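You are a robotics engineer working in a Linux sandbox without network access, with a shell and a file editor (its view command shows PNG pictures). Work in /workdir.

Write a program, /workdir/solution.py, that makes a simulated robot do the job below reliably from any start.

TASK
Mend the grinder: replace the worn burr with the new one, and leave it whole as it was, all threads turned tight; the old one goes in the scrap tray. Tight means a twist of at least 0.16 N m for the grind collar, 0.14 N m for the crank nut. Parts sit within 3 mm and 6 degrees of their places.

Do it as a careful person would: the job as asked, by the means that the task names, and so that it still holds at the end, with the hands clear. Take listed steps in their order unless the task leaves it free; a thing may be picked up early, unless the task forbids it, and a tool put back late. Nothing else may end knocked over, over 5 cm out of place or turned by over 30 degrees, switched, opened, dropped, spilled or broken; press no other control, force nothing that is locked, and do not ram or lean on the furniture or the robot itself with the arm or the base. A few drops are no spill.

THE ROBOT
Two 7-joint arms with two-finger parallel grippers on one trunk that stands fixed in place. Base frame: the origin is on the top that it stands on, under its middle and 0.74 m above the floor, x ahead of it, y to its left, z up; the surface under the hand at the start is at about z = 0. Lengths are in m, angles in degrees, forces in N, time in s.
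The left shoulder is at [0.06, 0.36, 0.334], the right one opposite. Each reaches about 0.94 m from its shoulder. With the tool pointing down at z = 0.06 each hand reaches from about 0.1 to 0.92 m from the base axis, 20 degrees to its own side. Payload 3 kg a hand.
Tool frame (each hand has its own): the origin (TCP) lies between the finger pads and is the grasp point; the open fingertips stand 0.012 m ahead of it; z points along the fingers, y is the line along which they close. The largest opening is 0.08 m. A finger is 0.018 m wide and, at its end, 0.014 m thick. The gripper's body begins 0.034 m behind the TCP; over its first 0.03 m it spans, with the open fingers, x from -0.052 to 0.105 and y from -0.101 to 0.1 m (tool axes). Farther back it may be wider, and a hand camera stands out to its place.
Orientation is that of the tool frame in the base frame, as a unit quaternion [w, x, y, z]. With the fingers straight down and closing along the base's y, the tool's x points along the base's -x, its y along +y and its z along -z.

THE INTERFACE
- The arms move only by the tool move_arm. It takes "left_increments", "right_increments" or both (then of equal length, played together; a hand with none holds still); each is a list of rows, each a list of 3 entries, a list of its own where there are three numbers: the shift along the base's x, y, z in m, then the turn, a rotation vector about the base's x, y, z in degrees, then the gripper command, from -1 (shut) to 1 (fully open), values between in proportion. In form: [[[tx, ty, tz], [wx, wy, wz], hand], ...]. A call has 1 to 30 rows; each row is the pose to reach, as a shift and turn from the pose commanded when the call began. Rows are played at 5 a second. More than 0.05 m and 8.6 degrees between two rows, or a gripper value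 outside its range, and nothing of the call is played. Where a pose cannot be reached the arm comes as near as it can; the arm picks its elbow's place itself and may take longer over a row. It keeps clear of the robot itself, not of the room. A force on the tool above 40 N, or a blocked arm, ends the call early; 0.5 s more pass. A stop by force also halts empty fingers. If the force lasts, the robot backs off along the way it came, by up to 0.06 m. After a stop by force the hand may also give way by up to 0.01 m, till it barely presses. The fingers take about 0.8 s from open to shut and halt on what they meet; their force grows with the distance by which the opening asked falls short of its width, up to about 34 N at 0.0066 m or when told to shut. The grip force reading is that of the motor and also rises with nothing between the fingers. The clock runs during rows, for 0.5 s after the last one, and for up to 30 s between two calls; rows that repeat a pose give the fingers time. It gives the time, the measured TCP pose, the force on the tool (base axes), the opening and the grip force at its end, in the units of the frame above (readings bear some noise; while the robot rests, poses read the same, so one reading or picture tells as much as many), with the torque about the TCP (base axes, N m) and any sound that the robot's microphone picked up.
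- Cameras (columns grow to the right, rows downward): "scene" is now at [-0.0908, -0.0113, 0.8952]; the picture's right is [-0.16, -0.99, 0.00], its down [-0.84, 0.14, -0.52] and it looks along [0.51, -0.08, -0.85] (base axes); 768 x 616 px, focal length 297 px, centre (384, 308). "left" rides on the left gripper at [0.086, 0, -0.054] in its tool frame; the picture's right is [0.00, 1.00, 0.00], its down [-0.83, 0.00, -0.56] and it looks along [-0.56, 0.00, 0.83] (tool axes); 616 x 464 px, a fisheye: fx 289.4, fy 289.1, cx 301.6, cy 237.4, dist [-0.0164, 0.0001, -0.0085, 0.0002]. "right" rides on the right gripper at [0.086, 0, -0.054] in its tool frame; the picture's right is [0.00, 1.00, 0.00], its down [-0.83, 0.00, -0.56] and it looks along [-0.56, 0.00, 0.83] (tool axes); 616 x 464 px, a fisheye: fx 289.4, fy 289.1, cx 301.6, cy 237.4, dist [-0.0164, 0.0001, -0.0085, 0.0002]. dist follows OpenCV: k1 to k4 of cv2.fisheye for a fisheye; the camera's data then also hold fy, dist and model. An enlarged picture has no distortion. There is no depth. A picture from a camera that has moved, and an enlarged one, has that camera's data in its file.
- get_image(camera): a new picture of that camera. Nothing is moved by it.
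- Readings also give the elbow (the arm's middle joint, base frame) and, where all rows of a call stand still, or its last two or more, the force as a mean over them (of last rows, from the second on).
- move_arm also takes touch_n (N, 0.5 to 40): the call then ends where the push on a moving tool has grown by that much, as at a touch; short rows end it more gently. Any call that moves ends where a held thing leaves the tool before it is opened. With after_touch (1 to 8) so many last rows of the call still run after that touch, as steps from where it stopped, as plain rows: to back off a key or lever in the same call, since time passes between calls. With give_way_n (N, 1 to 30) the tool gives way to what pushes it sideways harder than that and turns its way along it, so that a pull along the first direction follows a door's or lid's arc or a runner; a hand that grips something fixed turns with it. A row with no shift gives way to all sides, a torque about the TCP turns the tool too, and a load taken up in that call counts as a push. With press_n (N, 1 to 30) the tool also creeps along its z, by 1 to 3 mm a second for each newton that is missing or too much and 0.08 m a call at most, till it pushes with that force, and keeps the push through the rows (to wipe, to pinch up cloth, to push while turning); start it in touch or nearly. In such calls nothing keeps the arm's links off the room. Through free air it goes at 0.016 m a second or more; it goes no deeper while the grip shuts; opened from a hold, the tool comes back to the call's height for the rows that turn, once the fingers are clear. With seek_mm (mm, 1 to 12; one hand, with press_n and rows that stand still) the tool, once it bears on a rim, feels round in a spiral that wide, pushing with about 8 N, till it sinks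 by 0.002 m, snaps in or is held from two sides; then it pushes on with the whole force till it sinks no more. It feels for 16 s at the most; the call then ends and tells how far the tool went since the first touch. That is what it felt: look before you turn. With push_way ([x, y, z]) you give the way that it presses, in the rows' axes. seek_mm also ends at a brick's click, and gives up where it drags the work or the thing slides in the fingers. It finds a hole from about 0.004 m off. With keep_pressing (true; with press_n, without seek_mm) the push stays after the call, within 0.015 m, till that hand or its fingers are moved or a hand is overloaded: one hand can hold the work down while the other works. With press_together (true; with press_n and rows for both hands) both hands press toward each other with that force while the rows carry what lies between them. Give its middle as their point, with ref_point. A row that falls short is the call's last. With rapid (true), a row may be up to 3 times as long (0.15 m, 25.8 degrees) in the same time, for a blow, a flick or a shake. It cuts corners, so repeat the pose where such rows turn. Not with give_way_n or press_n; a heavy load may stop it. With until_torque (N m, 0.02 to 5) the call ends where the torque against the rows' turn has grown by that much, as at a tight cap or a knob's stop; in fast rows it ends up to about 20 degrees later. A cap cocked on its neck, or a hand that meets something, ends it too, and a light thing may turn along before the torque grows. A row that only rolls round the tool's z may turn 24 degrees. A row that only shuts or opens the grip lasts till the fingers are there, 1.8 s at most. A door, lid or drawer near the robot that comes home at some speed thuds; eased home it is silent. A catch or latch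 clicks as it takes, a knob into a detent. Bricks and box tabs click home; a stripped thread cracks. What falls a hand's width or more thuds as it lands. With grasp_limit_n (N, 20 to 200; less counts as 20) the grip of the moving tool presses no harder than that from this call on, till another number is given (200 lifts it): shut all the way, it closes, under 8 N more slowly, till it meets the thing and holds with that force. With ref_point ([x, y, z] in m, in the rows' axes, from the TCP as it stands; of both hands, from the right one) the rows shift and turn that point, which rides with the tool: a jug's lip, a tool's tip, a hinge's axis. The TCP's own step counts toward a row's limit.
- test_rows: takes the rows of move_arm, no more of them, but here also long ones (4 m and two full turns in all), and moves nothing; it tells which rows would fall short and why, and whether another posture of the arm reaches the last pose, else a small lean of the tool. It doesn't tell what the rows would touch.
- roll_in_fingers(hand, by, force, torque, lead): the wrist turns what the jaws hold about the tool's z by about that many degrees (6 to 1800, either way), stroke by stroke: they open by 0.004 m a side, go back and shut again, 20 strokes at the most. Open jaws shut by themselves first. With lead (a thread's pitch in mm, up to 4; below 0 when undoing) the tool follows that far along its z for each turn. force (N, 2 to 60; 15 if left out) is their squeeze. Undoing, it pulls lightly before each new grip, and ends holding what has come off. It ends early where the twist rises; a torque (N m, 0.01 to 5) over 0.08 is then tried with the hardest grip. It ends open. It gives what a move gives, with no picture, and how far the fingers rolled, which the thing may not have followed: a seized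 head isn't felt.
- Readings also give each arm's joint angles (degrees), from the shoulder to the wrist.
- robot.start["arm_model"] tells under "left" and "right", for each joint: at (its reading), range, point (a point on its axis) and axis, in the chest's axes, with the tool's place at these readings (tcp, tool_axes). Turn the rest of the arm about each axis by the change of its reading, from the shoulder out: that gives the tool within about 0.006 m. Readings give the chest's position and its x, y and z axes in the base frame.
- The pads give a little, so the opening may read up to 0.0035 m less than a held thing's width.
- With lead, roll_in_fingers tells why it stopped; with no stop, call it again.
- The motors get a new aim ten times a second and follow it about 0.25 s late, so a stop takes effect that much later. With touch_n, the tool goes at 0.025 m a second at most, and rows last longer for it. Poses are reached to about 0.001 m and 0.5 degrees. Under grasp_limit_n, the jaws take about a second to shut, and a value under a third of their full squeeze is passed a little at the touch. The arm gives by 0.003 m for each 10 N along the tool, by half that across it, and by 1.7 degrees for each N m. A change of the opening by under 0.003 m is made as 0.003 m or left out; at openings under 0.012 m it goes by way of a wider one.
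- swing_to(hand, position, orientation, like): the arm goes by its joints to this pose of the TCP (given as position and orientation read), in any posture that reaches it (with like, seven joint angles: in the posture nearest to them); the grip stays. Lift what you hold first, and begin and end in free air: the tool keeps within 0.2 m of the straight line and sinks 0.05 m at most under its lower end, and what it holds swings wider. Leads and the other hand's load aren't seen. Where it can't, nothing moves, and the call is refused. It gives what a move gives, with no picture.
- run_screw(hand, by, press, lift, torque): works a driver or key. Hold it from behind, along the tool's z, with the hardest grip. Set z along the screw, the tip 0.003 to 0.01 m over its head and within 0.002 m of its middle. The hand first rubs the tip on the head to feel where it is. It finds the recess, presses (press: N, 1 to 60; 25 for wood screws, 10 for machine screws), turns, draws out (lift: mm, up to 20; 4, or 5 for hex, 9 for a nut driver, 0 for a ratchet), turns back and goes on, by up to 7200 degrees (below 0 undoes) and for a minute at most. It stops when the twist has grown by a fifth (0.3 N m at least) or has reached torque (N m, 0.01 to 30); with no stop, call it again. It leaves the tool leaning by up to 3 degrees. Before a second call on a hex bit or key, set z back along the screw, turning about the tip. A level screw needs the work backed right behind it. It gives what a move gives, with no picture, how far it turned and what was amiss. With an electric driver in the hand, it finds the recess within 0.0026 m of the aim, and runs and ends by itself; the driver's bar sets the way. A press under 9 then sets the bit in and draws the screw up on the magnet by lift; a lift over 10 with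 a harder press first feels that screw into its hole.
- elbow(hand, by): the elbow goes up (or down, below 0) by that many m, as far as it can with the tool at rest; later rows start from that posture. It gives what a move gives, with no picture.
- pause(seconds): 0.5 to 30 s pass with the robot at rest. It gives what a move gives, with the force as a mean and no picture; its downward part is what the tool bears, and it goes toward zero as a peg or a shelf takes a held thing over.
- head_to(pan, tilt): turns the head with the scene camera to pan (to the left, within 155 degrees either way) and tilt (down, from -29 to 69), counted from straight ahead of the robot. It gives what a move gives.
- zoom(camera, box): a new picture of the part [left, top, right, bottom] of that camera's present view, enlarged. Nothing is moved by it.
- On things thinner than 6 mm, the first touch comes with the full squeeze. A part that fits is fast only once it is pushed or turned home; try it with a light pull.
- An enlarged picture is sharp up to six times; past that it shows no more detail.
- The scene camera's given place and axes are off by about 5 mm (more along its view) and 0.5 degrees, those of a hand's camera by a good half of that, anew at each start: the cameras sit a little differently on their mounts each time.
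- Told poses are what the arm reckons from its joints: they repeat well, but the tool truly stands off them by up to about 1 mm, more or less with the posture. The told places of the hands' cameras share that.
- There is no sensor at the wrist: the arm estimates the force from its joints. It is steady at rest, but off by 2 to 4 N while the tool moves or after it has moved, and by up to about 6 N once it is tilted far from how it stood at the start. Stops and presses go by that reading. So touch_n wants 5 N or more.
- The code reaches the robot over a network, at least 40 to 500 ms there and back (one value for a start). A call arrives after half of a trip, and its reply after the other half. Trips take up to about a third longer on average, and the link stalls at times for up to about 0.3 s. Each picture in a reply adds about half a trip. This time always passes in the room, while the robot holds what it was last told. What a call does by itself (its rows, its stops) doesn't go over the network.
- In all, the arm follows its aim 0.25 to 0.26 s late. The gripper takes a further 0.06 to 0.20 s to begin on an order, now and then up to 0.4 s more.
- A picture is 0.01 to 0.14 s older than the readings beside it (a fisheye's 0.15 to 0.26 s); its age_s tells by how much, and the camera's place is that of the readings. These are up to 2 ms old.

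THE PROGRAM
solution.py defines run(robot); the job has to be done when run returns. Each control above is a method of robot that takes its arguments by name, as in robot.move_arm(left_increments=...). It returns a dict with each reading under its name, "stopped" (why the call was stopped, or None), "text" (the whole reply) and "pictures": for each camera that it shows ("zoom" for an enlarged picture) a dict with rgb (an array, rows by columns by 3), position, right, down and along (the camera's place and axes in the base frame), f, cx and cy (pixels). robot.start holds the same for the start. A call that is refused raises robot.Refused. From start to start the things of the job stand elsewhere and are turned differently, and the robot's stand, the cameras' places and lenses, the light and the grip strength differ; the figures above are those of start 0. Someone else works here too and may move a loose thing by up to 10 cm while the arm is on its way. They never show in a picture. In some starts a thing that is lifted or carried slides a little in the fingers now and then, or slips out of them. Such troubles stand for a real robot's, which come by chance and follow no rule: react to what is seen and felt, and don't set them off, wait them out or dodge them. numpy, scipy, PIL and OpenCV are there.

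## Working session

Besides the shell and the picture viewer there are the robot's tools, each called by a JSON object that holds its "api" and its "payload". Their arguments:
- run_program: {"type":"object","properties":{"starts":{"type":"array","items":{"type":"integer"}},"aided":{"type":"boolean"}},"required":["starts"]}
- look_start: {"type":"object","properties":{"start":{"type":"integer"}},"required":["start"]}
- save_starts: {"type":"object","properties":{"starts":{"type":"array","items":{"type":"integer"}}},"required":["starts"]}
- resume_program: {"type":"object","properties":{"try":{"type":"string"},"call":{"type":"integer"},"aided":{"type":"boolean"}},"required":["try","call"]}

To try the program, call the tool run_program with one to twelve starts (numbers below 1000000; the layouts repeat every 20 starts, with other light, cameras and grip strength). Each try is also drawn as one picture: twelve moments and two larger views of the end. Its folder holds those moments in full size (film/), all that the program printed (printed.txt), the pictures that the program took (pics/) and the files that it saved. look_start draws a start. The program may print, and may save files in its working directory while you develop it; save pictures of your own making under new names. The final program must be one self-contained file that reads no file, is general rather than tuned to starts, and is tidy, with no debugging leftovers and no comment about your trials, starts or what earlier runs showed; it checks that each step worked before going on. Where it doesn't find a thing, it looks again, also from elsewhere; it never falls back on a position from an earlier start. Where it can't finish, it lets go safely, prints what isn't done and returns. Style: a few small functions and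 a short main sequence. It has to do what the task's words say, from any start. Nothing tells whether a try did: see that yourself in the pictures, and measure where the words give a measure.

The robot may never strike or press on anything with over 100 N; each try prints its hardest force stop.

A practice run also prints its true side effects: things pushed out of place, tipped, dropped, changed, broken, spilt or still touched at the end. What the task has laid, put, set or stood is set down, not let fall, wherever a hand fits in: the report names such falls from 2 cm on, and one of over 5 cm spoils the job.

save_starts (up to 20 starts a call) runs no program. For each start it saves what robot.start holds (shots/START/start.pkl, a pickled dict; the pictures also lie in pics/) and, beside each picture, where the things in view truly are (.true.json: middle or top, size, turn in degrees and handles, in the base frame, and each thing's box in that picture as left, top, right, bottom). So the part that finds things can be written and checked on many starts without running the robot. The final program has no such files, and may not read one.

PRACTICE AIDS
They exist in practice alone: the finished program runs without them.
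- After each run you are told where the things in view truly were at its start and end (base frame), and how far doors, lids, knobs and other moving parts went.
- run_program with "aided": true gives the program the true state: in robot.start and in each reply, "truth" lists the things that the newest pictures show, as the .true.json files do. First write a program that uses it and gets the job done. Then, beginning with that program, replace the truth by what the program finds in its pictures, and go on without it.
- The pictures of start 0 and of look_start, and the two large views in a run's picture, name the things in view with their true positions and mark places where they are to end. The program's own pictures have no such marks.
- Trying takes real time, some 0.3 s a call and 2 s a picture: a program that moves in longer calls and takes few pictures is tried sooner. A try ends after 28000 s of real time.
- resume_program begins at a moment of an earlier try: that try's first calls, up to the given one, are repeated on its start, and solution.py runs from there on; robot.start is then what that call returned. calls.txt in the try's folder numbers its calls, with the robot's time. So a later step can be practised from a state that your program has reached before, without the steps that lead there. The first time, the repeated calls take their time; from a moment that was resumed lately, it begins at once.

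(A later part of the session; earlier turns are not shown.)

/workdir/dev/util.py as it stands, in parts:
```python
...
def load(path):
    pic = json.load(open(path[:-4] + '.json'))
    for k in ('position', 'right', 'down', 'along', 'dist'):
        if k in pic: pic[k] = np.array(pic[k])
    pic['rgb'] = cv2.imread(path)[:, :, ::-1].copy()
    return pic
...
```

{"api": "run_program", "payload": {"starts": [52,53,54,55,56,57,58,59,60,61,62,63], "aided": true}}

```text
start 52: the program ran to its end; ended at 704 s after 399 calls; force stops 0; side effects: none; picture: runs/024_start52/film.png
truly, at the start (base frame, m): new burr middle [0.28, -0.087, 0.052], turned -126.0 degrees; hopper cover middle [0.42, -0.05, 0.155], turned -90.0 degrees; grinder crank middle [0.42, -0.088, 0.188], turned -90.0 degrees; grind collar middle [0.42, -0.05, 0.101], turned -90.0 degrees; copper hopper middle [0.42, -0.05, 0.131], turned -90.0 degrees; crank nut middle [0.42, -0.05, 0.189], turned -90.0 degrees; mill scrap top [0.368, 0.233, 0.004], turned -82.0 degrees; leaflet middle [0.601, -0.373, 0.133], turned -99.0 degrees
truly, at the end (base frame, m): new burr middle [0.42, -0.05, 0.128], turned -87.0 degrees; grinding ring middle [0.506, 0.164, 0.015], turned 170.0 degrees; hopper cover middle [0.544, 0.068, 0.01], turned -79.0 degrees; grinder crank middle [0.172, -0.02, 0.021], turned -130.0 degrees; grind collar middle [0.179, 0.106, 0.017], turned -26.0 degrees; copper hopper middle [0.39, -0.284, 0.021], turned -67.0 degrees; crank nut middle [0.602, -0.011, 0.008], turned -115.0 degrees; worn burr middle [0.368, 0.231, 0.056], turned 170.0 degrees; mill scrap top [0.368, 0.233, 0.004], turned -82.0 degrees; scrap tray middle [0.368, 0.233, 0.018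], turned -82.0 degrees
Setback: the arm fell short
Setback: the arm fell short
Setback: the arm fell short
Setback: the arm fell short
Setback: the arm fell short
Setback: the arm fell short
Setback: the arm fell short
Setback: the arm fell short
Setback: the arm fell short
Setback: the arm fell short
Setback: the arm fell short
Setback: the arm fell short
Setback: the arm fell short
Setback: the arm fell short
Setback: the arm fell short
Setback: the arm fell short
Not done: fit the grinding ring, fit the grind collar, fit the hopper, fit the hopper cover, fit the crank, fit the crank nut

start 53: the program ran to its end; ended at 862 s after 487 calls; force stops 0; side effects: none; picture: runs/024_start53/film.png
truly, at the start (base frame, m): new burr middle [0.301, -0.226, 0.052], turned 144.0 degrees; hopper cover middle [0.32, -0.1, 0.155], turned -90.0 degrees; grinder crank middle [0.32, -0.138, 0.188], turned -90.0 degrees; grind collar middle [0.32, -0.1, 0.101], turned -90.0 degrees; copper hopper middle [0.32, -0.1, 0.131], turned -90.0 degrees; crank nut middle [0.32, -0.1, 0.189], turned -90.0 degrees; mill scrap top [0.45, 0.061, 0.004], turned -102.0 degrees; leaflet middle [0.501, -0.396, 0.133], turned -96.0 degrees; scrap tray middle [0.45, 0.061, 0.018], turned -102.0 degrees
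truly, at the end (base frame, m): new burr middle [0.32, -0.1, 0.128], turned -32.0 degrees; hopper cover middle [0.32, -0.1, 0.155], turned -92.0 degrees; grinder crank middle [0.319, -0.138, 0.188], turned -92.0 degrees; grind collar middle [0.32, -0.1, 0.101], turned -24.0 degrees; copper hopper middle [0.32, -0.1, 0.131], turned -58.0 degrees; crank nut middle [0.32, -0.1, 0.189], turned -94.0 degrees; worn burr middle [0.451, 0.06, 0.056], turned -111.0 degrees; mill scrap top [0.45, 0.061, 0.004], turned -102.0 degrees; leaflet middle [0.501, -0.396, 0.133], turned -96.0 degrees
Setback: stopped in row 3 (right hand): the held thing left the tool; the commanded pose is now the measured one
The grinder is mended.

start 54: the program ran to its end; ended at 992 s after 523 calls; force stops 0; side effects: none; picture: runs/024_start54/film.png
truly, at the start (base frame, m): new burr middle [0.417, -0.034, 0.052], turned -172.0 degrees; hopper cover middle [0.32, -0.05, 0.155], turned -90.0 degrees; grinder crank middle [0.32, -0.088, 0.188], turned -90.0 degrees; grind collar middle [0.32, -0.05, 0.101], turned -90.0 degrees; copper hopper middle [0.32, -0.05, 0.131], turned -90.0 degrees; crank nut middle [0.32, -0.05, 0.189], turned -90.0 degrees; worn burr middle [0.32, -0.05, 0.128], turned -90.0 degrees; mill scrap top [0.446, 0.17, 0.004], turned -61.0 degrees; leaflet middle [0.503, -0.431, 0.133], turned -89.0 degrees; scrap tray middle [0.446, 0.17, 0.018], turned -61.0 degrees
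truly, at the end (base frame, m): new burr middle [0.32, -0.05, 0.128], turned -91.0 degrees; hopper cover middle [0.32, -0.05, 0.155], turned -86.0 degrees; grinder crank middle [0.32, -0.088, 0.188], turned -91.0 degrees; grind collar middle [0.32, -0.05, 0.101], turned -22.0 degrees; copper hopper middle [0.32, -0.05, 0.131], turned -96.0 degrees; crank nut middle [0.32, -0.05, 0.189], turned 39.0 degrees; worn burr middle [0.448, 0.173, 0.056], turned -58.0 degrees; mill scrap top [0.446, 0.17, 0.004], turned -61.0 degrees; leaflet middle [0.503, -0.431, 0.133], turned -89.0 degrees
Setback: stopped in row 4 (right hand): the held thing left the tool; the commanded pose is now the measured one
Setback: stopped in row 4 (right hand): the held thing left the tool; the commanded pose is now the measured one
The grinder is mended.

start 55: the program ran to its end; ended at 934 s after 452 calls; force stops 0; side effects: none; picture: runs/024_start55/film.png
truly, at the start (base frame, m): new burr middle [0.273, 0.008, 0.052], turned 136.0 degrees; hopper cover middle [0.27, -0.1, 0.155], turned -90.0 degrees; grinder crank middle [0.27, -0.138, 0.188], turned -90.0 degrees; grind collar middle [0.27, -0.1, 0.101], turned -90.0 degrees; copper hopper middle [0.27, -0.1, 0.131], turned -90.0 degrees; crank nut middle [0.27, -0.1, 0.189], turned -90.0 degrees; mill scrap top [0.161, 0.146, 0.004], turned -123.0 degrees; leaflet middle [0.453, -0.446, 0.133], turned -90.0 degrees
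truly, at the end (base frame, m): new burr middle [0.27, -0.099, 0.128], turned 152.0 degrees; hopper cover middle [0.27, -0.1, 0.155], turned -92.0 degrees; grinder crank middle [0.271, -0.138, 0.188], turned -89.0 degrees; grind collar middle [0.27, -0.1, 0.101], turned -3.0 degrees; copper hopper middle [0.27, -0.1, 0.131], turned -109.0 degrees; crank nut middle [0.27, -0.1, 0.189], turned 66.0 degrees; worn burr middle [0.163, 0.147, 0.056], turned 179.0 degrees; mill scrap top [0.161, 0.146, 0.004], turned -123.0 degrees; leaflet middle [0.453, -0.446, 0.133], turned -90.0 degrees
The grinder is mended.

start 56: the program ran to its end; ended at 820 s after 487 calls; force stops 0; side effects: none; picture: runs/024_start56/film.png
truly, at the start (base frame, m): new burr middle [0.339, -0.052, 0.052], turned -130.0 degrees; hopper cover middle [0.27, 0.0, 0.155], turned -90.0 degrees; grinder crank middle [0.27, -0.038, 0.188], turned -90.0 degrees; grind collar middle [0.27, 0.0, 0.101], turned -90.0 degrees; copper hopper middle [0.27, 0.0, 0.131], turned -90.0 degrees; crank nut middle [0.27, 0.0, 0.189], turned -90.0 degrees; worn burr middle [0.27, 0.0, 0.128], turned -90.0 degrees; mill scrap top [0.199, 0.232, 0.004], turned -111.0 degrees; leaflet middle [0.422, -0.331, 0.133], turned -87.0 degrees
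truly, at the end (base frame, m): new burr middle [0.27, 0.0, 0.128], turned 160.0 degrees; grinding ring middle [0.27, 0.0, 0.091], turned -74.0 degrees; hopper cover middle [0.43, -0.116, 0.012], turned 102.0 degrees; grinder crank middle [0.349, 0.131, 0.021], turned -121.0 degrees; grind collar middle [0.27, 0.0, 0.101], turned -17.0 degrees; copper hopper middle [0.27, 0.0, 0.131], turned -89.0 degrees; crank nut middle [0.427, 0.105, 0.008], turned -81.0 degrees; worn burr middle [0.198, 0.233, 0.056], turned 170.0 degrees; mill scrap top [0.199, 0.232, 0.004], turned -111.0 degrees; leaflet middle [0.422, -0.331, 0.133], turned -87.0 degrees
Setback: the hopper cover does not go in
Setback: stopped in row 4 (right hand): the held thing left the tool; the commanded pose is now the measured one
Setback: the hand cannot get there
Setback: the hand cannot get there
Setback: the hand cannot get there
Setback: the hand cannot get there
Not done: fit the hopper cover, fit the crank, fit the crank nut

start 57: the program ran to its end; ended at 1010 s after 477 calls; force stops 0; side effects: none; picture: runs/024_start57/film.png
truly, at the start (base frame, m): new burr middle [0.548, -0.07, 0.052], turned -104.0 degrees; hopper cover middle [0.42, -0.1, 0.155], turned -90.0 degrees; grinder crank middle [0.42, -0.138, 0.188], turned -90.0 degrees; grind collar middle [0.42, -0.1, 0.101], turned -90.0 degrees; copper hopper middle [0.42, -0.1, 0.131], turned -90.0 degrees; crank nut middle [0.42, -0.1, 0.189], turned -90.0 degrees; mill scrap top [0.513, 0.117, 0.004], turned -87.0 degrees; leaflet middle [0.568, -0.471, 0.133], turned -103.0 degrees; scrap tray middle [0.513, 0.117, 0.018], turned -87.0 degrees
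truly, at the end (base frame, m): new burr middle [0.42, -0.1, 0.128], turned -92.0 degrees; hopper cover middle [0.42, -0.1, 0.155], turned -91.0 degrees; grinder crank middle [0.419, -0.138, 0.188], turned -92.0 degrees; grind collar middle [0.42, -0.1, 0.101], turned -73.0 degrees; copper hopper middle [0.42, -0.1, 0.131], turned -104.0 degrees; crank nut middle [0.42, -0.1, 0.189], turned 38.0 degrees; worn burr middle [0.511, 0.117, 0.056], turned -71.0 degrees; mill scrap top [0.513, 0.117, 0.004], turned -87.0 degrees; leaflet middle [0.568, -0.471, 0.133], turned -103.0 degrees
The grinder is mended.

start 58: the program ran to its end; ended at 940 s after 459 calls; force stops 0; side effects: none; picture: runs/024_start58/film.png
truly, at the start (base frame, m): new burr middle [0.286, -0.362, 0.052], turned 56.0 degrees; hopper cover middle [0.32, -0.05, 0.155], turned -90.0 degrees; grinder crank middle [0.32, -0.088, 0.188], turned -90.0 degrees; grind collar middle [0.32, -0.05, 0.101], turned -90.0 degrees; copper hopper middle [0.32, -0.05, 0.131], turned -90.0 degrees; crank nut middle [0.32, -0.05, 0.189], turned -90.0 degrees; mill scrap top [0.343, 0.283, 0.004], turned -119.0 degrees; leaflet middle [0.523, -0.351, 0.133], turned -72.0 degrees
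truly, at the end (base frame, m): hopper cover middle [0.32, -0.05, 0.155], turned -84.0 degrees; grinder crank middle [0.32, -0.088, 0.188], turned -91.0 degrees; grind collar middle [0.32, -0.05, 0.101], turned -8.0 degrees; copper hopper middle [0.32, -0.05, 0.131], turned -69.0 degrees; crank nut middle [0.32, -0.05, 0.189], turned 44.0 degrees; worn burr middle [0.342, 0.283, 0.056], turned 158.0 degrees; mill scrap top [0.343, 0.283, 0.004], turned -119.0 degrees; leaflet middle [0.523, -0.351, 0.133], turned -72.0 degrees
The grinder is mended.

start 59: the program ran to its end; ended at 1524 s after 1473 calls; force stops 0; side effects: none; picture: runs/024_start59/film.png
truly, at the start (base frame, m): new burr middle [0.122, -0.244, 0.052], turned -70.0 degrees; hopper cover middle [0.32, -0.1, 0.155], turned -90.0 degrees; grinder crank middle [0.32, -0.138, 0.188], turned -90.0 degrees; grind collar middle [0.32, -0.1, 0.101], turned -90.0 degrees; copper hopper middle [0.32, -0.1, 0.131], turned -90.0 degrees; crank nut middle [0.32, -0.1, 0.189], turned -90.0 degrees; worn burr middle [0.32, -0.1, 0.128], turned -90.0 degrees; mill scrap top [0.303, 0.104, 0.004], turned -68.0 degrees; leaflet middle [0.52, -0.461, 0.133], turned -69.0 degrees; scrap tray middle [0.303, 0.104, 0.018], turned -68.0 degrees
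truly, at the end (base frame, m): new burr middle [0.32, -0.1, 0.128], turned -30.0 degrees; grinding ring middle [0.32, -0.1, 0.091], turned -69.0 degrees; hopper cover middle [0.485, 0.068, 0.01], turned -115.0 degrees; grinder crank middle [0.484, -0.043, 0.021], turned -122.0 degrees; grind collar middle [0.428, 0.164, 0.017], turned 13.0 degrees; copper hopper middle [0.601, -0.03, 0.021], turned -68.0 degrees; crank nut middle [0.504, -0.108, 0.008], turned -103.0 degrees; worn burr middle [0.304, 0.106, 0.056], turned -119.0 degrees; mill scrap top [0.303, 0.104, 0.004], turned -68.0 degrees; leaflet middle [0.52, -0.461, 0.133], turned -69.0 degrees
Setback: the grind collar cannot be stood up
Setback: the grind collar cannot be stood up
Setback: the grind collar cannot be stood up
Setback: the grind collar cannot be stood up
Setback: the grind collar cannot be stood up
Setback: the grind collar cannot be stood up
Not done: fit the grind collar, fit the hopper, fit the hopper cover, fit the crank, fit the crank nut

start 60: the program ran to its end; ended at 863 s after 465 calls; force stops 0; side effects: none; picture: runs/024_start60/film.png
truly, at the start (base frame, m): new burr middle [0.276, -0.24, 0.052], turned -50.0 degrees; hopper cover middle [0.37, -0.1, 0.155], turned -90.0 degrees; grinder crank middle [0.37, -0.138, 0.188], turned -90.0 degrees; grind collar middle [0.37, -0.1, 0.101], turned -90.0 degrees; copper hopper middle [0.37, -0.1, 0.131], turned -90.0 degrees; crank nut middle [0.37, -0.1, 0.189], turned -90.0 degrees; mill scrap top [0.287, 0.09, 0.004], turned -90.0 degrees; leaflet middle [0.593, -0.372, 0.133], turned -109.0 degrees
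truly, at the end (base frame, m): new burr middle [0.37, -0.1, 0.128], turned 30.0 degrees; hopper cover middle [0.37, -0.1, 0.155], turned -62.0 degrees; grinder crank middle [0.371, -0.138, 0.188], turned -90.0 degrees; grind collar middle [0.37, -0.1, 0.101], turned -29.0 degrees; copper hopper middle [0.37, -0.1, 0.131], turned 175.0 degrees; crank nut middle [0.37, -0.1, 0.189], turned -139.0 degrees; worn burr middle [0.287, 0.09, 0.056], turned -120.0 degrees; mill scrap top [0.287, 0.09, 0.004], turned -90.0 degrees
The grinder is mended.

start 61: the program ran to its end; ended at 909 s after 462 calls; force stops 0; side effects: none; picture: runs/024_start61/film.png
truly, at the start (base frame, m): new burr middle [0.223, -0.244, 0.052], turned 174.0 degrees; hopper cover middle [0.37, 0.0, 0.155], turned -90.0 degrees; grinder crank middle [0.37, -0.038, 0.188], turned -90.0 degrees; grind collar middle [0.37, 0.0, 0.101], turned -90.0 degrees; copper hopper middle [0.37, 0.0, 0.131], turned -90.0 degrees; crank nut middle [0.37, 0.0, 0.189], turned -90.0 degrees; mill scrap top [0.441, 0.25, 0.004], turned -62.0 degrees; leaflet middle [0.609, -0.261, 0.133], turned -90.0 degrees
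truly, at the end (base frame, m): new burr middle [0.37, 0.0, 0.128], turned -150.0 degrees; hopper cover middle [0.37, 0.0, 0.155], turned -91.0 degrees; grinder crank middle [0.37, -0.038, 0.188], turned -90.0 degrees; grind collar middle [0.37, 0.0, 0.101], turned -61.0 degrees; copper hopper middle [0.37, 0.0, 0.131], turned -70.0 degrees; crank nut middle [0.37, 0.0, 0.189], turned 69.0 degrees; worn burr middle [0.442, 0.25, 0.056], turned 151.0 degrees; mill scrap top [0.441, 0.25, 0.004], turned -62.0 degrees
The grinder is mended.

start 62: the program ran to its end; ended at 876 s after 464 calls; force stops 0; side effects: none; picture: runs/024_start62/film.png
truly, at the start (base frame, m): new burr middle [0.392, -0.12, 0.052], turned 82.0 degrees; hopper cover middle [0.37, 0.0, 0.155], turned -90.0 degrees; grinder crank middle [0.37, -0.038, 0.188], turned -90.0 degrees; grind collar middle [0.37, 0.0, 0.101], turned -90.0 degrees; copper hopper middle [0.37, 0.0, 0.131], turned -90.0 degrees; crank nut middle [0.37, 0.0, 0.189], turned -90.0 degrees; worn burr middle [0.37, 0.0, 0.128], turned -90.0 degrees; mill scrap top [0.527, 0.251, 0.004], turned -78.0 degrees; leaflet middle [0.641, -0.284, 0.133], turned -96.0 degrees; scrap tray middle [0.527, 0.251, 0.018], turned -78.0 degrees
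truly, at the end (base frame, m): new burr middle [0.37, 0.0, 0.128], turned -151.0 degrees; hopper cover middle [0.37, 0.0, 0.155], turned -96.0 degrees; grinder crank middle [0.37, -0.038, 0.188], turned -91.0 degrees; grind collar middle [0.37, 0.0, 0.101], turned -15.0 degrees; copper hopper middle [0.37, 0.0, 0.131], turned -87.0 degrees; crank nut middle [0.37, 0.0, 0.189], turned 35.0 degrees; worn burr middle [0.526, 0.254, 0.056], turned -18.0 degrees; mill scrap top [0.527, 0.251, 0.004], turned -78.0 degrees
The grinder is mended.

start 63: the program ran to its end; ended at 814 s after 453 calls; force stops 0; side effects: none; picture: runs/024_start63/film.png
truly, at the start (base frame, m): new burr middle [0.293, -0.278, 0.052], turned 117.0 degrees; hopper cover middle [0.32, -0.1, 0.155], turned -90.0 degrees; grinder crank middle [0.32, -0.138, 0.188], turned -90.0 degrees; grind collar middle [0.32, -0.1, 0.101], turned -90.0 degrees; copper hopper middle [0.32, -0.1, 0.131], turned -90.0 degrees; crank nut middle [0.32, -0.1, 0.189], turned -90.0 degrees; mill scrap top [0.402, 0.139, 0.004], turned -93.0 degrees; leaflet middle [0.511, -0.448, 0.133], turned -103.0 degrees
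truly, at the end (base frame, m): hopper cover middle [0.32, -0.1, 0.155], turned -85.0 degrees; grinder crank middle [0.32, -0.138, 0.188], turned -91.0 degrees; grind collar middle [0.32, -0.1, 0.101], turned 20.0 degrees; copper hopper middle [0.32, -0.1, 0.131], turned -84.0 degrees; crank nut middle [0.32, -0.1, 0.189], turned 54.0 degrees; worn burr middle [0.403, 0.138, 0.056], turned -91.0 degrees; mill scrap top [0.402, 0.139, 0.004], turned -93.0 degrees; leaflet middle [0.511, -0.448, 0.133], turned -103.0 degrees
The grinder is mended.
```

```bash
cd /workdir; grep -n -m1 '!!' runs/024_start52/log.txt; n=$(grep -n -m1 '!!' runs/024_start52/log.txt | cut -d: -f1); sed -n "$((n-14)),$((n+14))p" runs/024_start52/log.txt | cut -c1-260; python - <<'E'
import numpy as np
e=np.load('runs/024_start52/elbow.npy'); np.set_printoptions(precision=2,suppress=True,linewidth=200)
print(len(e)); print(e[::12][:,[2,3,4,5,6,7,8,9]])
E
```

```text
93: 507.2 c246 !! locate new burr the arm fell short [0.3651 0.2276 0.1529] [28.1683 45.0432]
 473.4 c217 >> locate_tray 
 473.4 c218    choose 0 -> [0.3696, 0.23, 0.22, -10.0, 45.0] [0.0s] 
 480.9 c223      pic 21 get_image tcp [0.3694 0.2301 0.2194] mount [ 0.0014 -0.0389 -0.0967]
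 480.9 c224      pic 22 zoom tcp [0.3694 0.2301 0.2194] mount [ 0.0014 -0.0389 -0.0967]
 480.9 c225    choose 0.036 -> [0.3672, 0.2309, 0.092, -10.0, 45.0] [0.1s] 
 491.5 c231      move {'touch_n': 6} stopped in row 13 (right hand): the force on the tool changed by as much as [] [0.3669 0.2308 0.091 ] [ 2.4 -2.1  1.4] Tz 0.0 gap 0.0157
 494.1 c233 >> locate worn burr
 494.1 c234    choose 0.036 -> [0.3672, 0.2309, 0.153, -10.0, 45.0] [0.0s] 
 497.9 c238      pic 23 get_image tcp [0.3665 0.2314 0.1529] mount [ 0.0014 -0.0389 -0.0967]
 497.9 c239      pic 24 zoom tcp [0.3665 0.2314 0.1529] mount [ 0.0014 -0.0389 -0.0967]
 497.9 c239    find worn burr Spot([367.2 230.9   4. ] ypr[170.5   0.  -94.8] 0.00) 0.02 30 -> Spot([366.3 230.7   4. ] ypr[172.    0.  -93.2] 0.35) [0.3s] TRUE [[0.368, 0.231, 0.056], 170.0, 0, [0.004, 0.108]]
 497.9 c239 >> mount new burr
 497.9 c239 >> locate new burr
 497.9 c240    choose 0.036 -> [0.2802, -0.0864, 0.149, 80.0, 45.0] [0.0s] 
 507.2 c246 !! locate new burr the arm fell short [0.3651 0.2276 0.1529] [28.1683 45.0432]
 507.2 c246 !! mount new burr the arm fell short [0.3651 0.2276 0.1529] [28.1683 45.0432]
 507.2 c246 >> free_hand 
 511.5 c248 !! free_hand  the arm fell short [0.364  0.2258 0.2012] [28.2461 44.9445]
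 511.5 c248 >> free_hand 
 515.3 c250 !! free_hand  the arm fell short [0.3635 0.2242 0.2132] [28.3036 45.1155]
 515.3 c250 >> free_hand 
 519.3 c252 !! free_hand  the arm fell short [0.3617 0.2228 0.2317] [28.1683 45.0432]
 519.3 c252 >> free_hand 
 523.2 c254 >> mount new burr
 523.2 c254 >> locate new burr
 523.2 c255    choose 0.036 -> [0.2802, -0.0864, 0.149, 80.0, 45.0] [0.0s] 
 530.1 c260      pic 25 get_image tcp [ 0.2798 -0.0863  0.1486] mount [ 0.0014 -0.0389 -0.0967]
 530.1 c261      pic 26 zoom tcp [ 0.2798 -0.0863  0.1486] mount [ 0.0014 -0.0389 -0.0967]
 530.1 c261    find new burr Spot([280.2 -86.4   0. ] ypr[-7.5  0.   0. ] 0.40) 0.02 30 -> Spot([280.1 -86.8   0. ] ypr[-6.  0.  0.] 0.40) [0.3s] TRUE [[0.28, -0.087, 0.052], -126.0, 0, [0.0, 0.104]]
321
[[   0.65    3.6    -2.6     1.6   112.1     0.     70.5     5.2 ]
 [   0.6     0.1    24.4    40.3   105.      1.1    98.2    23.3 ]
 [   0.66   19.2    -6.2    21.8   140.2     3.2    45.6  -161.4 ]
 [   0.63   15.1    11.3    48.2   140.1   -33.3    76.    -13.4 ]
 [   0.65   12.     -0.4    28.9   141.5    -0.6    38.6    61.2 ]
 [   0.65   17.4    -0.9    23.5   141.4     0.     39.1    61.1 ]
 [   0.52   29.     41.8     3.9   104.5    -5.2    33.5   -16.4 ]
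 [   0.63   45.7     9.9    19.2   123.8     7.9    90.4    12.9 ]
 [   0.6    38.6    22.3    13.4   115.4   -30.4    83.6   -22.3 ]
 [   0.41   44.6    62.1     9.7    69.4   -41.2    85.6   -32.4 ]
 [   0.63   23.6     8.5     4.9   156.8   -70.8    48.8   -20.  ]
 [   0.57   35.7    28.7    16.1   115.1   -33.5    79.2   -18.5 ]
 [   0.61   35.     16.7    18.1   136.    -67.     56.2   -34.1 ]
 [   0.65   33.5    -0.1    21.    137.4   -53.2    61.3   -50.9 ]
 [   0.61   33.7    17.4    19.3   113.9   -30.4    90.1   -24.8 ]
 [   0.4    33.5    64.7    12.1    56.4    23.1    89.4    45.3 ]
 [   0.52   40.6    41.7    15.2    78.7    29.6    83.8    54.6 ]
 [   0.34   50.4    75.2    18.     26.      7.    118.2    35.9 ]
 [   0.37   49.     69.6    23.4    25.7     4.    124.5    38.3 ]
 [   0.66   19.1    -6.2    40.    129.9   -11.9    97.    -19.5 ]
 [   0.64   19.      8.3    36.8   125.7   -43.3    79.3   -39.  ]
 [   0.31   52.8    81.6    23.4    25.2   -50.2   112.1   -36.8 ]
 [   0.31   62.2    79.8   -12.7    27.6   -17.    106.9   -42.8 ]
 [   0.45   63.1    54.6    -4.7    76.3   -40.     72.2   -49.6 ]
 [   0.38   66.4    69.1   -26.9    26.9    -8.3   117.9   -51.2 ]
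 [   0.32   65.7    79.8   -23.9    29.5    -6.8   105.7   -45.  ]
 [   0.38   67.6    69.6   -35.2    23.9    -1.7   120.5   -53.8 ]]
```

```bash
cd /workdir && n=$(grep -n -m1 '!!' runs/024_start56/log.txt | cut -d: -f1); sed -n "$((n-22)),$((n+40))p" runs/024_start56/log.txt | cut -c1-250
```

```text
 687.4 c383    choose 0.078 -> [0.5237, 0.0468, 0.031, 80.0, 45.0] [0.0s] 
 687.4 c383 >> close_on hopper [0.5237, 0.0468, 0.031, 80.0, 45.0]
 693.5 c387      move {'touch_n': 10}  [] [0.524  0.0468 0.0307] [1.6 1.9 1.4] Tz 0.13 gap 0.0776
 702.2 c393 >> insert hopper
 707.1 c394      move {'touch_n': 6} stopped in row 3 (right hand): the force on the tool changed by as much as  [] [0.2704 0.0002 0.1425] [-0.4  0.9  2.8] Tz 0.2 gap 0.0577
 713.2 c400      move {}  ['heard: snap'] [0.2704 0.0001 0.141 ] [-2.9 -5.8 25.9] Tz 0.11 gap 0.0577
 716.6 c403 >> mount hopper cover
 716.6 c403 >> locate hopper cover
 716.6 c404    choose 0.077 -> [0.4467, -0.0111, 0.063, 60.0, 45.0] [0.0s] 
 722.2 c409      pic 39 get_image tcp [ 0.4463 -0.0113  0.0626] mount [ 0.0012 -0.0421 -0.0942]
 722.2 c410      pic 40 zoom tcp [ 0.4463 -0.0113  0.0626] mount [ 0.0012 -0.0421 -0.0942]
 722.2 c410    find hopper cover Spot([446.7 -11.1   0. ] ypr[-117.9    0.   121. ] 0.00) 0.02 15 -> Spot([447.  -10.8   0. ] ypr[-117.9    0.   121. ] 0.92) [0.0s] TRUE [[0.447, -0.01, 0.01], -118.0, 0, [0.0, 0.019]]
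 722.2 c411    choose 0.077 -> [0.447, -0.0108, 0.0235, 60.0, 45.0] [0.0s] 
 722.2 c411 >> close_on hopper cover [0.447, -0.0108, 0.0235, 60.0, 45.0]
 728.3 c415      move {'touch_n': 10}  [] [ 0.4473 -0.0113  0.0238] [0.7 0.4 1.8] Tz 0.05 gap 0.0776
 736.5 c421 >> insert hopper cover
 739.8 c422      move {'touch_n': 6} stopped in row 2 (right hand): the force on the tool changed by as much as  [] [ 0.2703 -0.0006  0.173 ] [1.6 1.6 0.6] Tz 0.15 gap 0.0558
 742.7 c425      move {'touch_n': 6} stopped in row 1 (right hand): the force on the tool changed by as much as  [] [ 0.2703 -0.0002  0.1728] [1.6 1.1 0.8] Tz 0.1 gap 0.0558
 748.7 c426      move {'press_n': 8, 'seek_mm': 4, 'push_way': [0, 0, -1]} stopped in row 4 (right hand): it sank and bears again, or is held from two ['the right tool went since the first touch: [-0.0003, -0.0012, -0.0003]'] [ 0.2701 -0.0012  0.1723
 749.7 c427      move {'touch_n': 6} stopped in row 1 (right hand): the force on the tool changed by as much as  [] [ 0.2701 -0.0012  0.1722] [-0.2  1.1 -1.4] Tz 0.08 gap 0.0558
 756.1 c428      move {'press_n': 8, 'seek_mm': 4, 'push_way': [0, 0, -1]} stopped in row 4 (right hand): it sank and bears again, or is held from two ['the right tool went since the first touch: [-0.0008, 0.0009, -0.0001]'] [ 0.2693 -0.0002  0.1722]
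 757.1 c429      move {'touch_n': 6} stopped in row 1 (right hand): the force on the tool changed by as much as  [] [ 0.2693 -0.0001  0.1721] [ 1.4  2.1 -1. ] Tz 0.09 gap 0.0558
 757.1 c429 !! insert hopper cover the hopper cover does not go in [ 0.2693 -0.0001  0.1721] [90.7555 44.2086]
 757.1 c429 !! mount hopper cover the hopper cover does not go in [ 0.2693 -0.0001  0.1721] [90.7555 44.2086]
 757.1 c429 >> free_hand 
 761.9 c432 >> park 
 761.9 c432    landing  -> (0.0235 45) [0.0s] 
 761.9 c433    choose 0.077 -> [0.4467, -0.0111, 0.0235, 62.0599, 45.0] [0.1s] 
 771.2 c439      move {'touch_n': 6} stopped in row 11 (right hand): the force on the tool changed by as much as [] [ 0.4471 -0.0098  0.027 ] [1.  0.  2.4] Tz 0.06 gap 0.0558
 772.4 c440      move {'touch_n': 6} stopped in row 3 (right hand): the force on the tool changed by as much as  [] [ 0.4473 -0.0103  0.0265] [1.4 0.8 0.8] Tz 0.03 gap 0.0558
 774.8 c442 >> mount hopper cover
 774.8 c442 >> locate hopper cover
 774.8 c443    choose 0.077 -> [0.4467, -0.0111, 0.063, 60.0, 45.0] [0.0s] 
 778.7 c448      pic 41 get_image tcp [ 0.4457 -0.0108  0.0626] mount [ 0.0012 -0.0421 -0.0942]
 778.7 c449      pic 42 zoom tcp [ 0.4457 -0.0108  0.0626] mount [ 0.0012 -0.0421 -0.0942]
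 778.7 c449    find hopper cover Spot([446.7 -11.1   0. ] ypr[-115.9    0.   122.1] 0.00) 0.02 15 -> Spot([446.7 -10.4   0. ] ypr[-115.9    0.   122.1] 0.93) [0.0s] TRUE [[0.447, -0.01, 0.01], -118.0, 0, [0.0, 0.019]]
 778.7 c450    choose 0.077 -> [0.4467, -0.0104, 0.0235, 60.0, 45.0] [0.0s] 
 778.7 c450 >> close_on hopper cover [0.4467, -0.0104, 0.0235, 60.0, 45.0]
 785.0 c454      move {'touch_n': 10}  [] [ 0.4461 -0.0109  0.0237] [-0.1 -0.5  0.3] Tz 0.06 gap 0.0764
 789.0 c457      move {} stopped in row 4 (right hand): the held thing left the tool; the commanded  ['heard: thud'] [ 0.4465 -0.0114  0.231 ] [1.2 0.3 0.7] Tz 0.0 gap 0.0004
 789.0 c457 !! mount hopper cover stopped in row 4 (right hand): the held thing left the tool; the commanded pose is now the measured one [ 0.4465 -0.0114  0.231 ] [60.2813 44.9936]
 789.0 c457 >> free_hand 
 794.0 c460 >> mount hopper cover
 794.0 c460 >> locate hopper cover
 794.0 c461    choose 0.08 -> [0.4253, 0.0101, 0.37, 70.0, 20.0] [0.0s] 
 799.3 c466      pic 43 get_image tcp [0.4254 0.0107 0.3696] mount [ 0.0012 -0.0421 -0.0942]
 799.3 c467      pic 44 zoom tcp [0.4254 0.0107 0.3696] mount [ 0.0012 -0.0421 -0.0942]
 799.3 c467    strays [[557.0, -275.0], [683.0, -313.0], [683.0, -213.0], [430.0, -93.0], [683.0, -100.0], [683.0, -78.0], [683.0, -1.0], [680.0, 147.0], [670.0, 168.0], [683.0, 214.0], [664.0, 228.0], [682.0, 246.0]]
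 799.3 c468      pic 45 get_image tcp [0.4254 0.0107 0.3696] mount [ 0.0012 -0.0421 -0.0942]
 799.3 c469      pic 46 zoom tcp [0.4254 0.0107 0.3696] mount [ 0.0012 -0.0421 -0.0942]
 799.3 c469    recognise hopper cover [0.4295, -0.0927, 0.0] -> Spot([ 428.  -116.2   18. ] ypr[180. 180.   0.] 0.88) [0.2s] TRUE [[0.43, -0.116, 0.012], 102.0, 175, [0.0, 0.025]]
 799.3 c470      pic 47 get_image tcp [0.4254 0.0107 0.3696] mount [ 0.0012 -0.0421 -0.0942]
 799.3 c471      pic 48 zoom tcp [0.4254 0.0107 0.3696] mount [ 0.0012 -0.0421 -0.0942]
 799.3 c471    recognise hopper cover [0.6831, -0.0014, 0.0] -> Spot([703.8  -1.9  28.7] ypr[ 53.1  90.  102. ] 0.29) [0.2s] TRUE [[0.43, -0.116, 0.012], 102.0, 175, [0.0, 0.025]]
 799.3 c472      pic 49 get_image tcp [0.4254 0.0107 0.3696] mount [ 0.0012 -0.0421 -0.0942]
 799.3 c473      pic 50 zoom tcp [0.4254 0.0107 0.3696] mount [ 0.0012 -0.0421 -0.0942]
 799.3 c473    recognise hopper cover [0.6827, -0.0784, 0.0] -> Spot([666.  -52.7  28.7] ypr[170.2  90.  164. ] 0.18) [0.2s] TRUE [[0.43, -0.116, 0.012], 102.0, 175, [0.0, 0.025]]
 799.3 c474      pic 51 get_image tcp [0.4254 0.0107 0.3696] mount [ 0.0012 -0.0421 -0.0942]
 799.3 c475      pic 52 zoom tcp [0.4254 0.0107 0.3696] mount [ 0.0012 -0.0421 -0.0942]
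 799.3 c475    recognise hopper cover [0.6831, -0.1004, 0.0] -> Spot([706.2 -72.9  28.7] ypr[168.8  90.  166. ] 0.12) [0.2s] TRUE [[0.43, -0.116, 0.012], 102.0, 175, [0.0, 0.025]]
 799.3 c476      pic 53 get_image tcp [0.4254 0.0107 0.3696] mount [ 0.0012 -0.0421 -0.0942]
 799.3 c477      pic 54 zoom tcp [0.4254 0.0107 0.3696] mount [ 0.0012 -0.0421 -0.0942]
 799.3 c477    recognise hopper cover [0.6801, 0.1471, 0.0] -> Spot([701.4 166.2  28.7] ypr[170.2  90.  164. ] 0.21) [0.3s] TRUE [[0.43, -0.116, 0.012], 102.0, 175, [0.0, 0.025]]
```

```bash
cd /workdir && n=$(grep -n -m1 'mount grind collar' runs/024_start59/log.txt | cut -d: -f1); sed -n "$((n)),$((n+36))p" runs/024_start59/log.txt | cut -c1-230
```

```text
 539.2 c325 >> mount grind collar
 539.2 c325 >> locate grind collar
 539.2 c326    choose 0.078 -> [0.4274, 0.1639, 0.079, 110.0, 45.0] [0.0s] 
 545.1 c331      pic 44 get_image tcp [0.4276 0.1634 0.0786] mount [ 0.0003 -0.0398 -0.0969]
 545.1 c332      pic 45 zoom tcp [0.4276 0.1634 0.0786] mount [ 0.0003 -0.0398 -0.0969]
 545.1 c332    find grind collar Spot([427.4 163.9   0. ] ypr[175.5   0.  -92.3] 0.00) 0.02 15 -> Spot([427.6 163.9   0. ] ypr[175.5   0.  -92.3] 0.56) [0.0s] TRUE [[0.427, 0.165, 0.017], -161.0, 0, [0.0, 0.034]]
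 545.1 c333      test right hand would fall short: row 2 (row 2: the arm is stretched; short by 0.002 m and 67.0 degrees; another posture of the arm rea
 545.1 c334      test right hand would fall short: row 2 (row 2: the arm is stretched; short by 0.002 m and 78.0 degrees; another posture of the arm rea
 545.1 c335      test right hand would fall short: row 2 (row 2: the arm is stretched; short by 0.001 m and 89.0 degrees; another posture of the arm rea
 545.1 c336      test right hand would fall short: row 2 (row 2: the arm is stretched; short by 0.002 m and 58.0 degrees; another posture of the arm rea
 545.1 c337      test right hand would fall short: row 2 (row 2: the arm is stretched; short by 0.001 m and 49.0 degrees; another posture of the arm rea
 545.1 c338      test right hand would fall short: row 2 (row 2: the arm is stretched; short by 0.001 m and 40.0 degrees; another posture of the arm rea
 545.1 c339      test right hand would fall short: row 4 (row 4: the arm is stretched; short by 0.03 m and 0.0 degrees; no clear posture reaches the las
 545.1 c340      test right hand would fall short: row 2, 4 (row 2: the arm is stretched; short by 0.001 m and 30.0 degrees; no clear posture reaches th
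 545.1 c341      test right hand would fall short: row 2, 3, 4 (row 2: the arm is stretched; short by 0.002 m and 8.0 degrees; no clear posture reaches 
 545.1 c342      test right hand would fall short: row 2, 3, 4 (row 2: the arm is stretched; short by 0.002 m and 18.0 degrees; no clear posture reaches
 545.1 c343    choose 0.078 -> [0.4276, 0.1639, 0.028, 70.0, 10.0] [0.2s] 
 545.1 c343 >> close_on grind collar [0.4276, 0.1639, 0.028, 70.0, 10.0]
 553.6 c347      move {'touch_n': 10}  [] [0.4275 0.1644 0.0275] [ 0.3  0.8 -0.9] Tz 0.22 gap 0.0778
 556.0 c349 >> park 
 556.0 c349    landing  -> (0.028 10) [0.0s] 
 556.0 c350    choose 0.078 -> [0.4274, 0.1639, 0.028, 54.9577, 10.0] [0.1s] 
 563.6 c355      move {'touch_n': 6} stopped in row 13 (right hand): the force on the tool changed by as much as [] [0.4276 0.1638 0.0277] [1.1 0.1 2.4] Tz 0.16 gap 0.0572
 566.0 c357 >> locate grind collar
 566.0 c358    choose 0.078 -> [0.4274, 0.1639, 0.079, 110.0, 45.0] [0.0s] 
 570.7 c362      pic 46 get_image tcp [0.4277 0.164  0.0794] mount [ 0.0003 -0.0398 -0.0969]
 570.7 c363      pic 47 zoom tcp [0.4277 0.164  0.0794] mount [ 0.0003 -0.0398 -0.0969]
 570.7 c363    find grind collar Spot([427.4 163.9   0. ] ypr[160.4   0.  -54.8] 0.00) 0.02 15 -> Spot([428.3 163.2   0. ] ypr[160.4   0.  -54.8] 0.61) [0.0s] TRUE [[0.428, 0.164, 0.017], -176.0, 0, [0.0, 0.034]]
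 570.7 c364      test right hand would fall short: row 2 (row 2: the arm is stretched; short by 0.003 m and 66.0 degrees; another posture of the arm rea
 570.7 c365      test right hand would fall short: row 2 (row 2: the arm is stretched; short by 0.002 m and 80.0 degrees; another posture of the arm rea
 570.7 c366      test right hand would fall short: row 2 (row 2: the arm is stretched; short by 0.002 m and 89.0 degrees; another posture of the arm rea
 570.7 c367      test right hand would fall short: row 2 (row 2: the arm is stretched; short by 0.003 m and 58.0 degrees; another posture of the arm rea
 570.7 c368      test right hand would fall short: row 2 (row 2: the arm is stretched; short by 0.002 m and 49.0 degrees; another posture of the arm rea
 570.7 c369      test right hand would fall short: row 2 (row 2: the arm is stretched; short by 0.002 m and 40.0 degrees; another posture of the arm rea
 570.7 c370      test right hand would fall short: row 4 (row 4: the arm is stretched; short by 0.04 m and 0.0 degrees; no clear posture reaches the las
 570.7 c371      test right hand would fall short: row 2, 3, 4 (row 2: the arm is stretched; short by 0.001 m and 30.0 degrees; no clear posture reaches
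 570.7 c372      test right hand would fall short: row 2, 3, 4 (row 2: the arm is stretched; short by 0.002 m and 8.0 degrees; no clear posture reaches 
```

```bash
cd /workdir && n=$(grep -n -m1 'cannot get there' runs/024_start56/log.txt | cut -d: -f1); sed -n "$((n-12)),$((n+1))p" runs/024_start56/log.txt | cut -c1-250; cat dev/kin.py; python - <<'E'
import pickle,glob
s=pickle.load(open(sorted(glob.glob('shots/*/start.pkl'))[0],'rb'))
print(s['arm_model']['right']); print([ (k,v) for k,v in s.items() if 'chest' in k])
E
```

```text
 799.3 c470      pic 47 get_image tcp [0.4254 0.0107 0.3696] mount [ 0.0012 -0.0421 -0.0942]
 799.3 c471      pic 48 zoom tcp [0.4254 0.0107 0.3696] mount [ 0.0012 -0.0421 -0.0942]
 799.3 c471    recognise hopper cover [0.6831, -0.0014, 0.0] -> Spot([703.8  -1.9  28.7] ypr[ 53.1  90.  102. ] 0.29) [0.2s] TRUE [[0.43, -0.116, 0.012], 102.0, 175, [0.0, 0.025]]
 799.3 c472      pic 49 get_image tcp [0.4254 0.0107 0.3696] mount [ 0.0012 -0.0421 -0.0942]
 799.3 c473      pic 50 zoom tcp [0.4254 0.0107 0.3696] mount [ 0.0012 -0.0421 -0.0942]
 799.3 c473    recognise hopper cover [0.6827, -0.0784, 0.0] -> Spot([666.  -52.7  28.7] ypr[170.2  90.  164. ] 0.18) [0.2s] TRUE [[0.43, -0.116, 0.012], 102.0, 175, [0.0, 0.025]]
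 799.3 c474      pic 51 get_image tcp [0.4254 0.0107 0.3696] mount [ 0.0012 -0.0421 -0.0942]
 799.3 c475      pic 52 zoom tcp [0.4254 0.0107 0.3696] mount [ 0.0012 -0.0421 -0.0942]
 799.3 c475    recognise hopper cover [0.6831, -0.1004, 0.0] -> Spot([706.2 -72.9  28.7] ypr[168.8  90.  166. ] 0.12) [0.2s] TRUE [[0.43, -0.116, 0.012], 102.0, 175, [0.0, 0.025]]
 799.3 c476      pic 53 get_image tcp [0.4254 0.0107 0.3696] mount [ 0.0012 -0.0421 -0.0942]
 799.3 c477      pic 54 zoom tcp [0.4254 0.0107 0.3696] mount [ 0.0012 -0.0421 -0.0942]
 799.3 c477    recognise hopper cover [0.6801, 0.1471, 0.0] -> Spot([701.4 166.2  28.7] ypr[170.2  90.  164. ] 0.21) [0.3s] TRUE [[0.43, -0.116, 0.012], 102.0, 175, [0.0, 0.025]]
 799.3 c477 !! choose 0.077 the hand cannot get there [0.4254 0.0107 0.3696] [70. 20.]
 799.3 c477 !! locate hopper cover the hand cannot get there [0.4254 0.0107 0.3696] [70. 20.]
import numpy as np, pickle
from scipy.spatial.transform import Rotation as Rot
from scipy.optimize import least_squares
S = pickle.load(open('/workdir/shots/1/start.pkl', 'rb'))
CH = np.array(S['chest position'])
def down(yaw=0.0, pitch=0.0):
    return Rot.from_euler('z', yaw, degrees=True) * Rot.from_euler('y', 180 + pitch, degrees=True)
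def rod(a, t):
    K = np.array([[0,-a[2],a[1]],[a[2],0,-a[0]],[-a[1],a[0],0]])
    return np.eye(3) + np.sin(t)*K + (1-np.cos(t))*K@K
def fk(side, q):
    m = S['arm_model'][side]
    R = np.eye(3); t = np.zeros(3); pts = []; axs = []
    for i in range(7):
        a = np.array(m['axis'][i]); a = a/np.linalg.norm(a); p = np.array(m['point'][i])
        pts.append(R@p + t + CH); axs.append(R@a)
        Ri = rod(a, np.radians(q[i] - m['at'][i]))
        t = R@(p - Ri@p) + t; R = R@Ri
    return R@np.array(m['tcp']) + t + CH, R@np.array(m['tool_axes']).T, np.array(pts), np.array(axs)
def ik(side, p, Rg, q0, center=0.3, it=150):
    rng = np.array(S['arm_model'][side]['range']); mid = rng.mean(1); half = (rng[:,1]-rng[:,0])/2
    q = np.array(q0, float); Rg = Rg.as_matrix()
    for k in range(it):
        t, R, pts, axs = fk(side, q)
        e = np.r_[p - t, Rot.from_matrix(Rg@R.T).as_rotvec()*0.3]
        J = np.vstack([np.cross(axs, t - pts).T, axs.T*0.3])
        Ji = J.T@np.linalg.inv(J@J.T + 1e-4*np.eye(6))
        u = (q - mid)/half
        dq = Ji@e + (np.eye(7) - Ji@J)@(-center*u**5 - 0.02*np.radians(q)*np.array([0,0,1,0,0,0,0]))*(k < it-10)
        dq = np.clip(dq, -0.2, 0.2)
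        q = np.clip(q + np.degrees(dq), rng[:,0], rng[:,1])
    return q, np.linalg.norm(e), np.min(np.minimum(q - rng[:,0], rng[:,1] - q)), pts
if __name__ == '__main__':
    np.set_printoptions(precision=2, suppress=True, linewidth=200)
    for c in ([0.27,0.05],[0.42,-0.1],[0.27,-0.1]):
      for side, yaws in (('left', range(-90, -300, -30)), ('right', range(60, 290, 30))):
        q = S['arm_model'][side]['at']
        q,_,_,_ = ik(side, np.array(c+[0.2]), down(yaws[0], 0), q)
        for y in yaws:
            q, e, mg, pts = ik(side, np.array(c+[0.106]), down(y, 45), q)
            print(c, side, y, q.round(0), 'err %.3f margin %.0f' % (e, mg), 'elbow', pts[3], 'wrist', pts[5])
{'at': [-9.97, -24.23, -1.19, 134.57, -0.53, 69.68, -10.91], 'range': [[-164.0, 164.0], [-99.0, 99.0], [-164.0, 164.0], [6.0, 174.0], [-164.0, 164.0], [-33.0, 179.0], [-209.0, 119.0]], 'point': [[0.06, -0.36, 0.0], [0.06, -0.36, 0.0], [-0.0677, -0.3375, 0.2882], [0.0061, -0.3523, 0.3221], [0.3877, -0.4263, 0.2659], [0.3877, -0.4263, 0.2659], [0.4741, -0.4429, 0.1588]], 'axis': [[0.0, 0.0, 1.0], [0.1732, 0.9849, 0.0], [-0.4041, 0.0711, 0.9119], [0.1918, 0.9814, 0.0085], [0.9208, -0.1769, -0.3477], [0.1886, 0.982, -0.0001], [-0.0004, -0.0001, -1.0]], 'slides': [False, False, False, False, False, False, False], 'tcp': [0.474, -0.443, 0.0588], 'tool_axes': [[-1.0, -0.0006, 0.0004], [-0.0006, 1.0, -0.0001], [-0.0004, -0.0001, -1.0]]}
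[('chest position', [-0.0001, -0.0001, 0.3339]), ('chest axes', [[1.0, 0.0004, 0.0], [-0.0004, 1.0, 0.0], [0.0, 0.0, 1.0]])]
```

```bash
cd /workdir && for s in 53 54; do grep -n -A14 'left the tool' runs/024_start$s/log.txt | grep -E 'left the tool;.*thud|recognise|find|close_on' | cut -c1-220 | head -12; echo; done; grep -h RESULT runs/023_*/log.txt | cut -c8-120 | awk '{$1="";print}' | sort | cut -c9-90 | paste - - | column -t -s$'\t'
```

```text
61- 242.2 c148 >> close_on hopper [0.3203, -0.0997, 0.141, 90.0, 45.0]
68- 265.3 c165 >> close_on grind collar [0.3203, -0.0997, 0.114, 90.0, 45.0]

100: 501.2 c252      move {} stopped in row 4 (right hand): the held thing left the tool; the commanded  ['heard: thud'] [ 0.4183 -0.0345  0.293 ] [-0.2 -0.1 -2.7] Tz 0.07 gap 0.0
111- 512.4 c264    recognise new burr [0.4262, -0.0285, 0.0] -> Spot([419.  -34.1   0. ] ypr[0. 0. 0.] 0.36) [0.3s] TRUE [[0.418, -0.034, 0.052], 175.0, 0, [0.0, 0.104]]
114- 512.4 c266    recognise new burr [0.3406, 0.2281, 0.0] -> Spot([346.6 227.3  13.6] ypr[120.   93.5 -60. ] 0.28) [0.3s] TRUE [[0.418, -0.034, 0.052], 175.0, 0, [0.0, 0.104]]
151- 592.8 c327    recognise grinding ring [0.1752, -0.2095, 0.0] -> Spot([ 172.6 -204.8    0. ] ypr[0. 0. 0.] 0.89) [0.2s] TRUE [[0.171, -0.204, 0.015], -119.0, 0, [0.0, 0.03]]
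154- 592.8 c329    recognise grinding ring [-0.1196, 0.0516, 0.0] -> Spot([-107.5    0.7   21. ] ypr[71.6 90.  70. ] 0.38) [0.2s] TRUE [[0.171, -0.204, 0.015], -119.0, 0, [0.0, 0.03]]
bash: column: command not found
```

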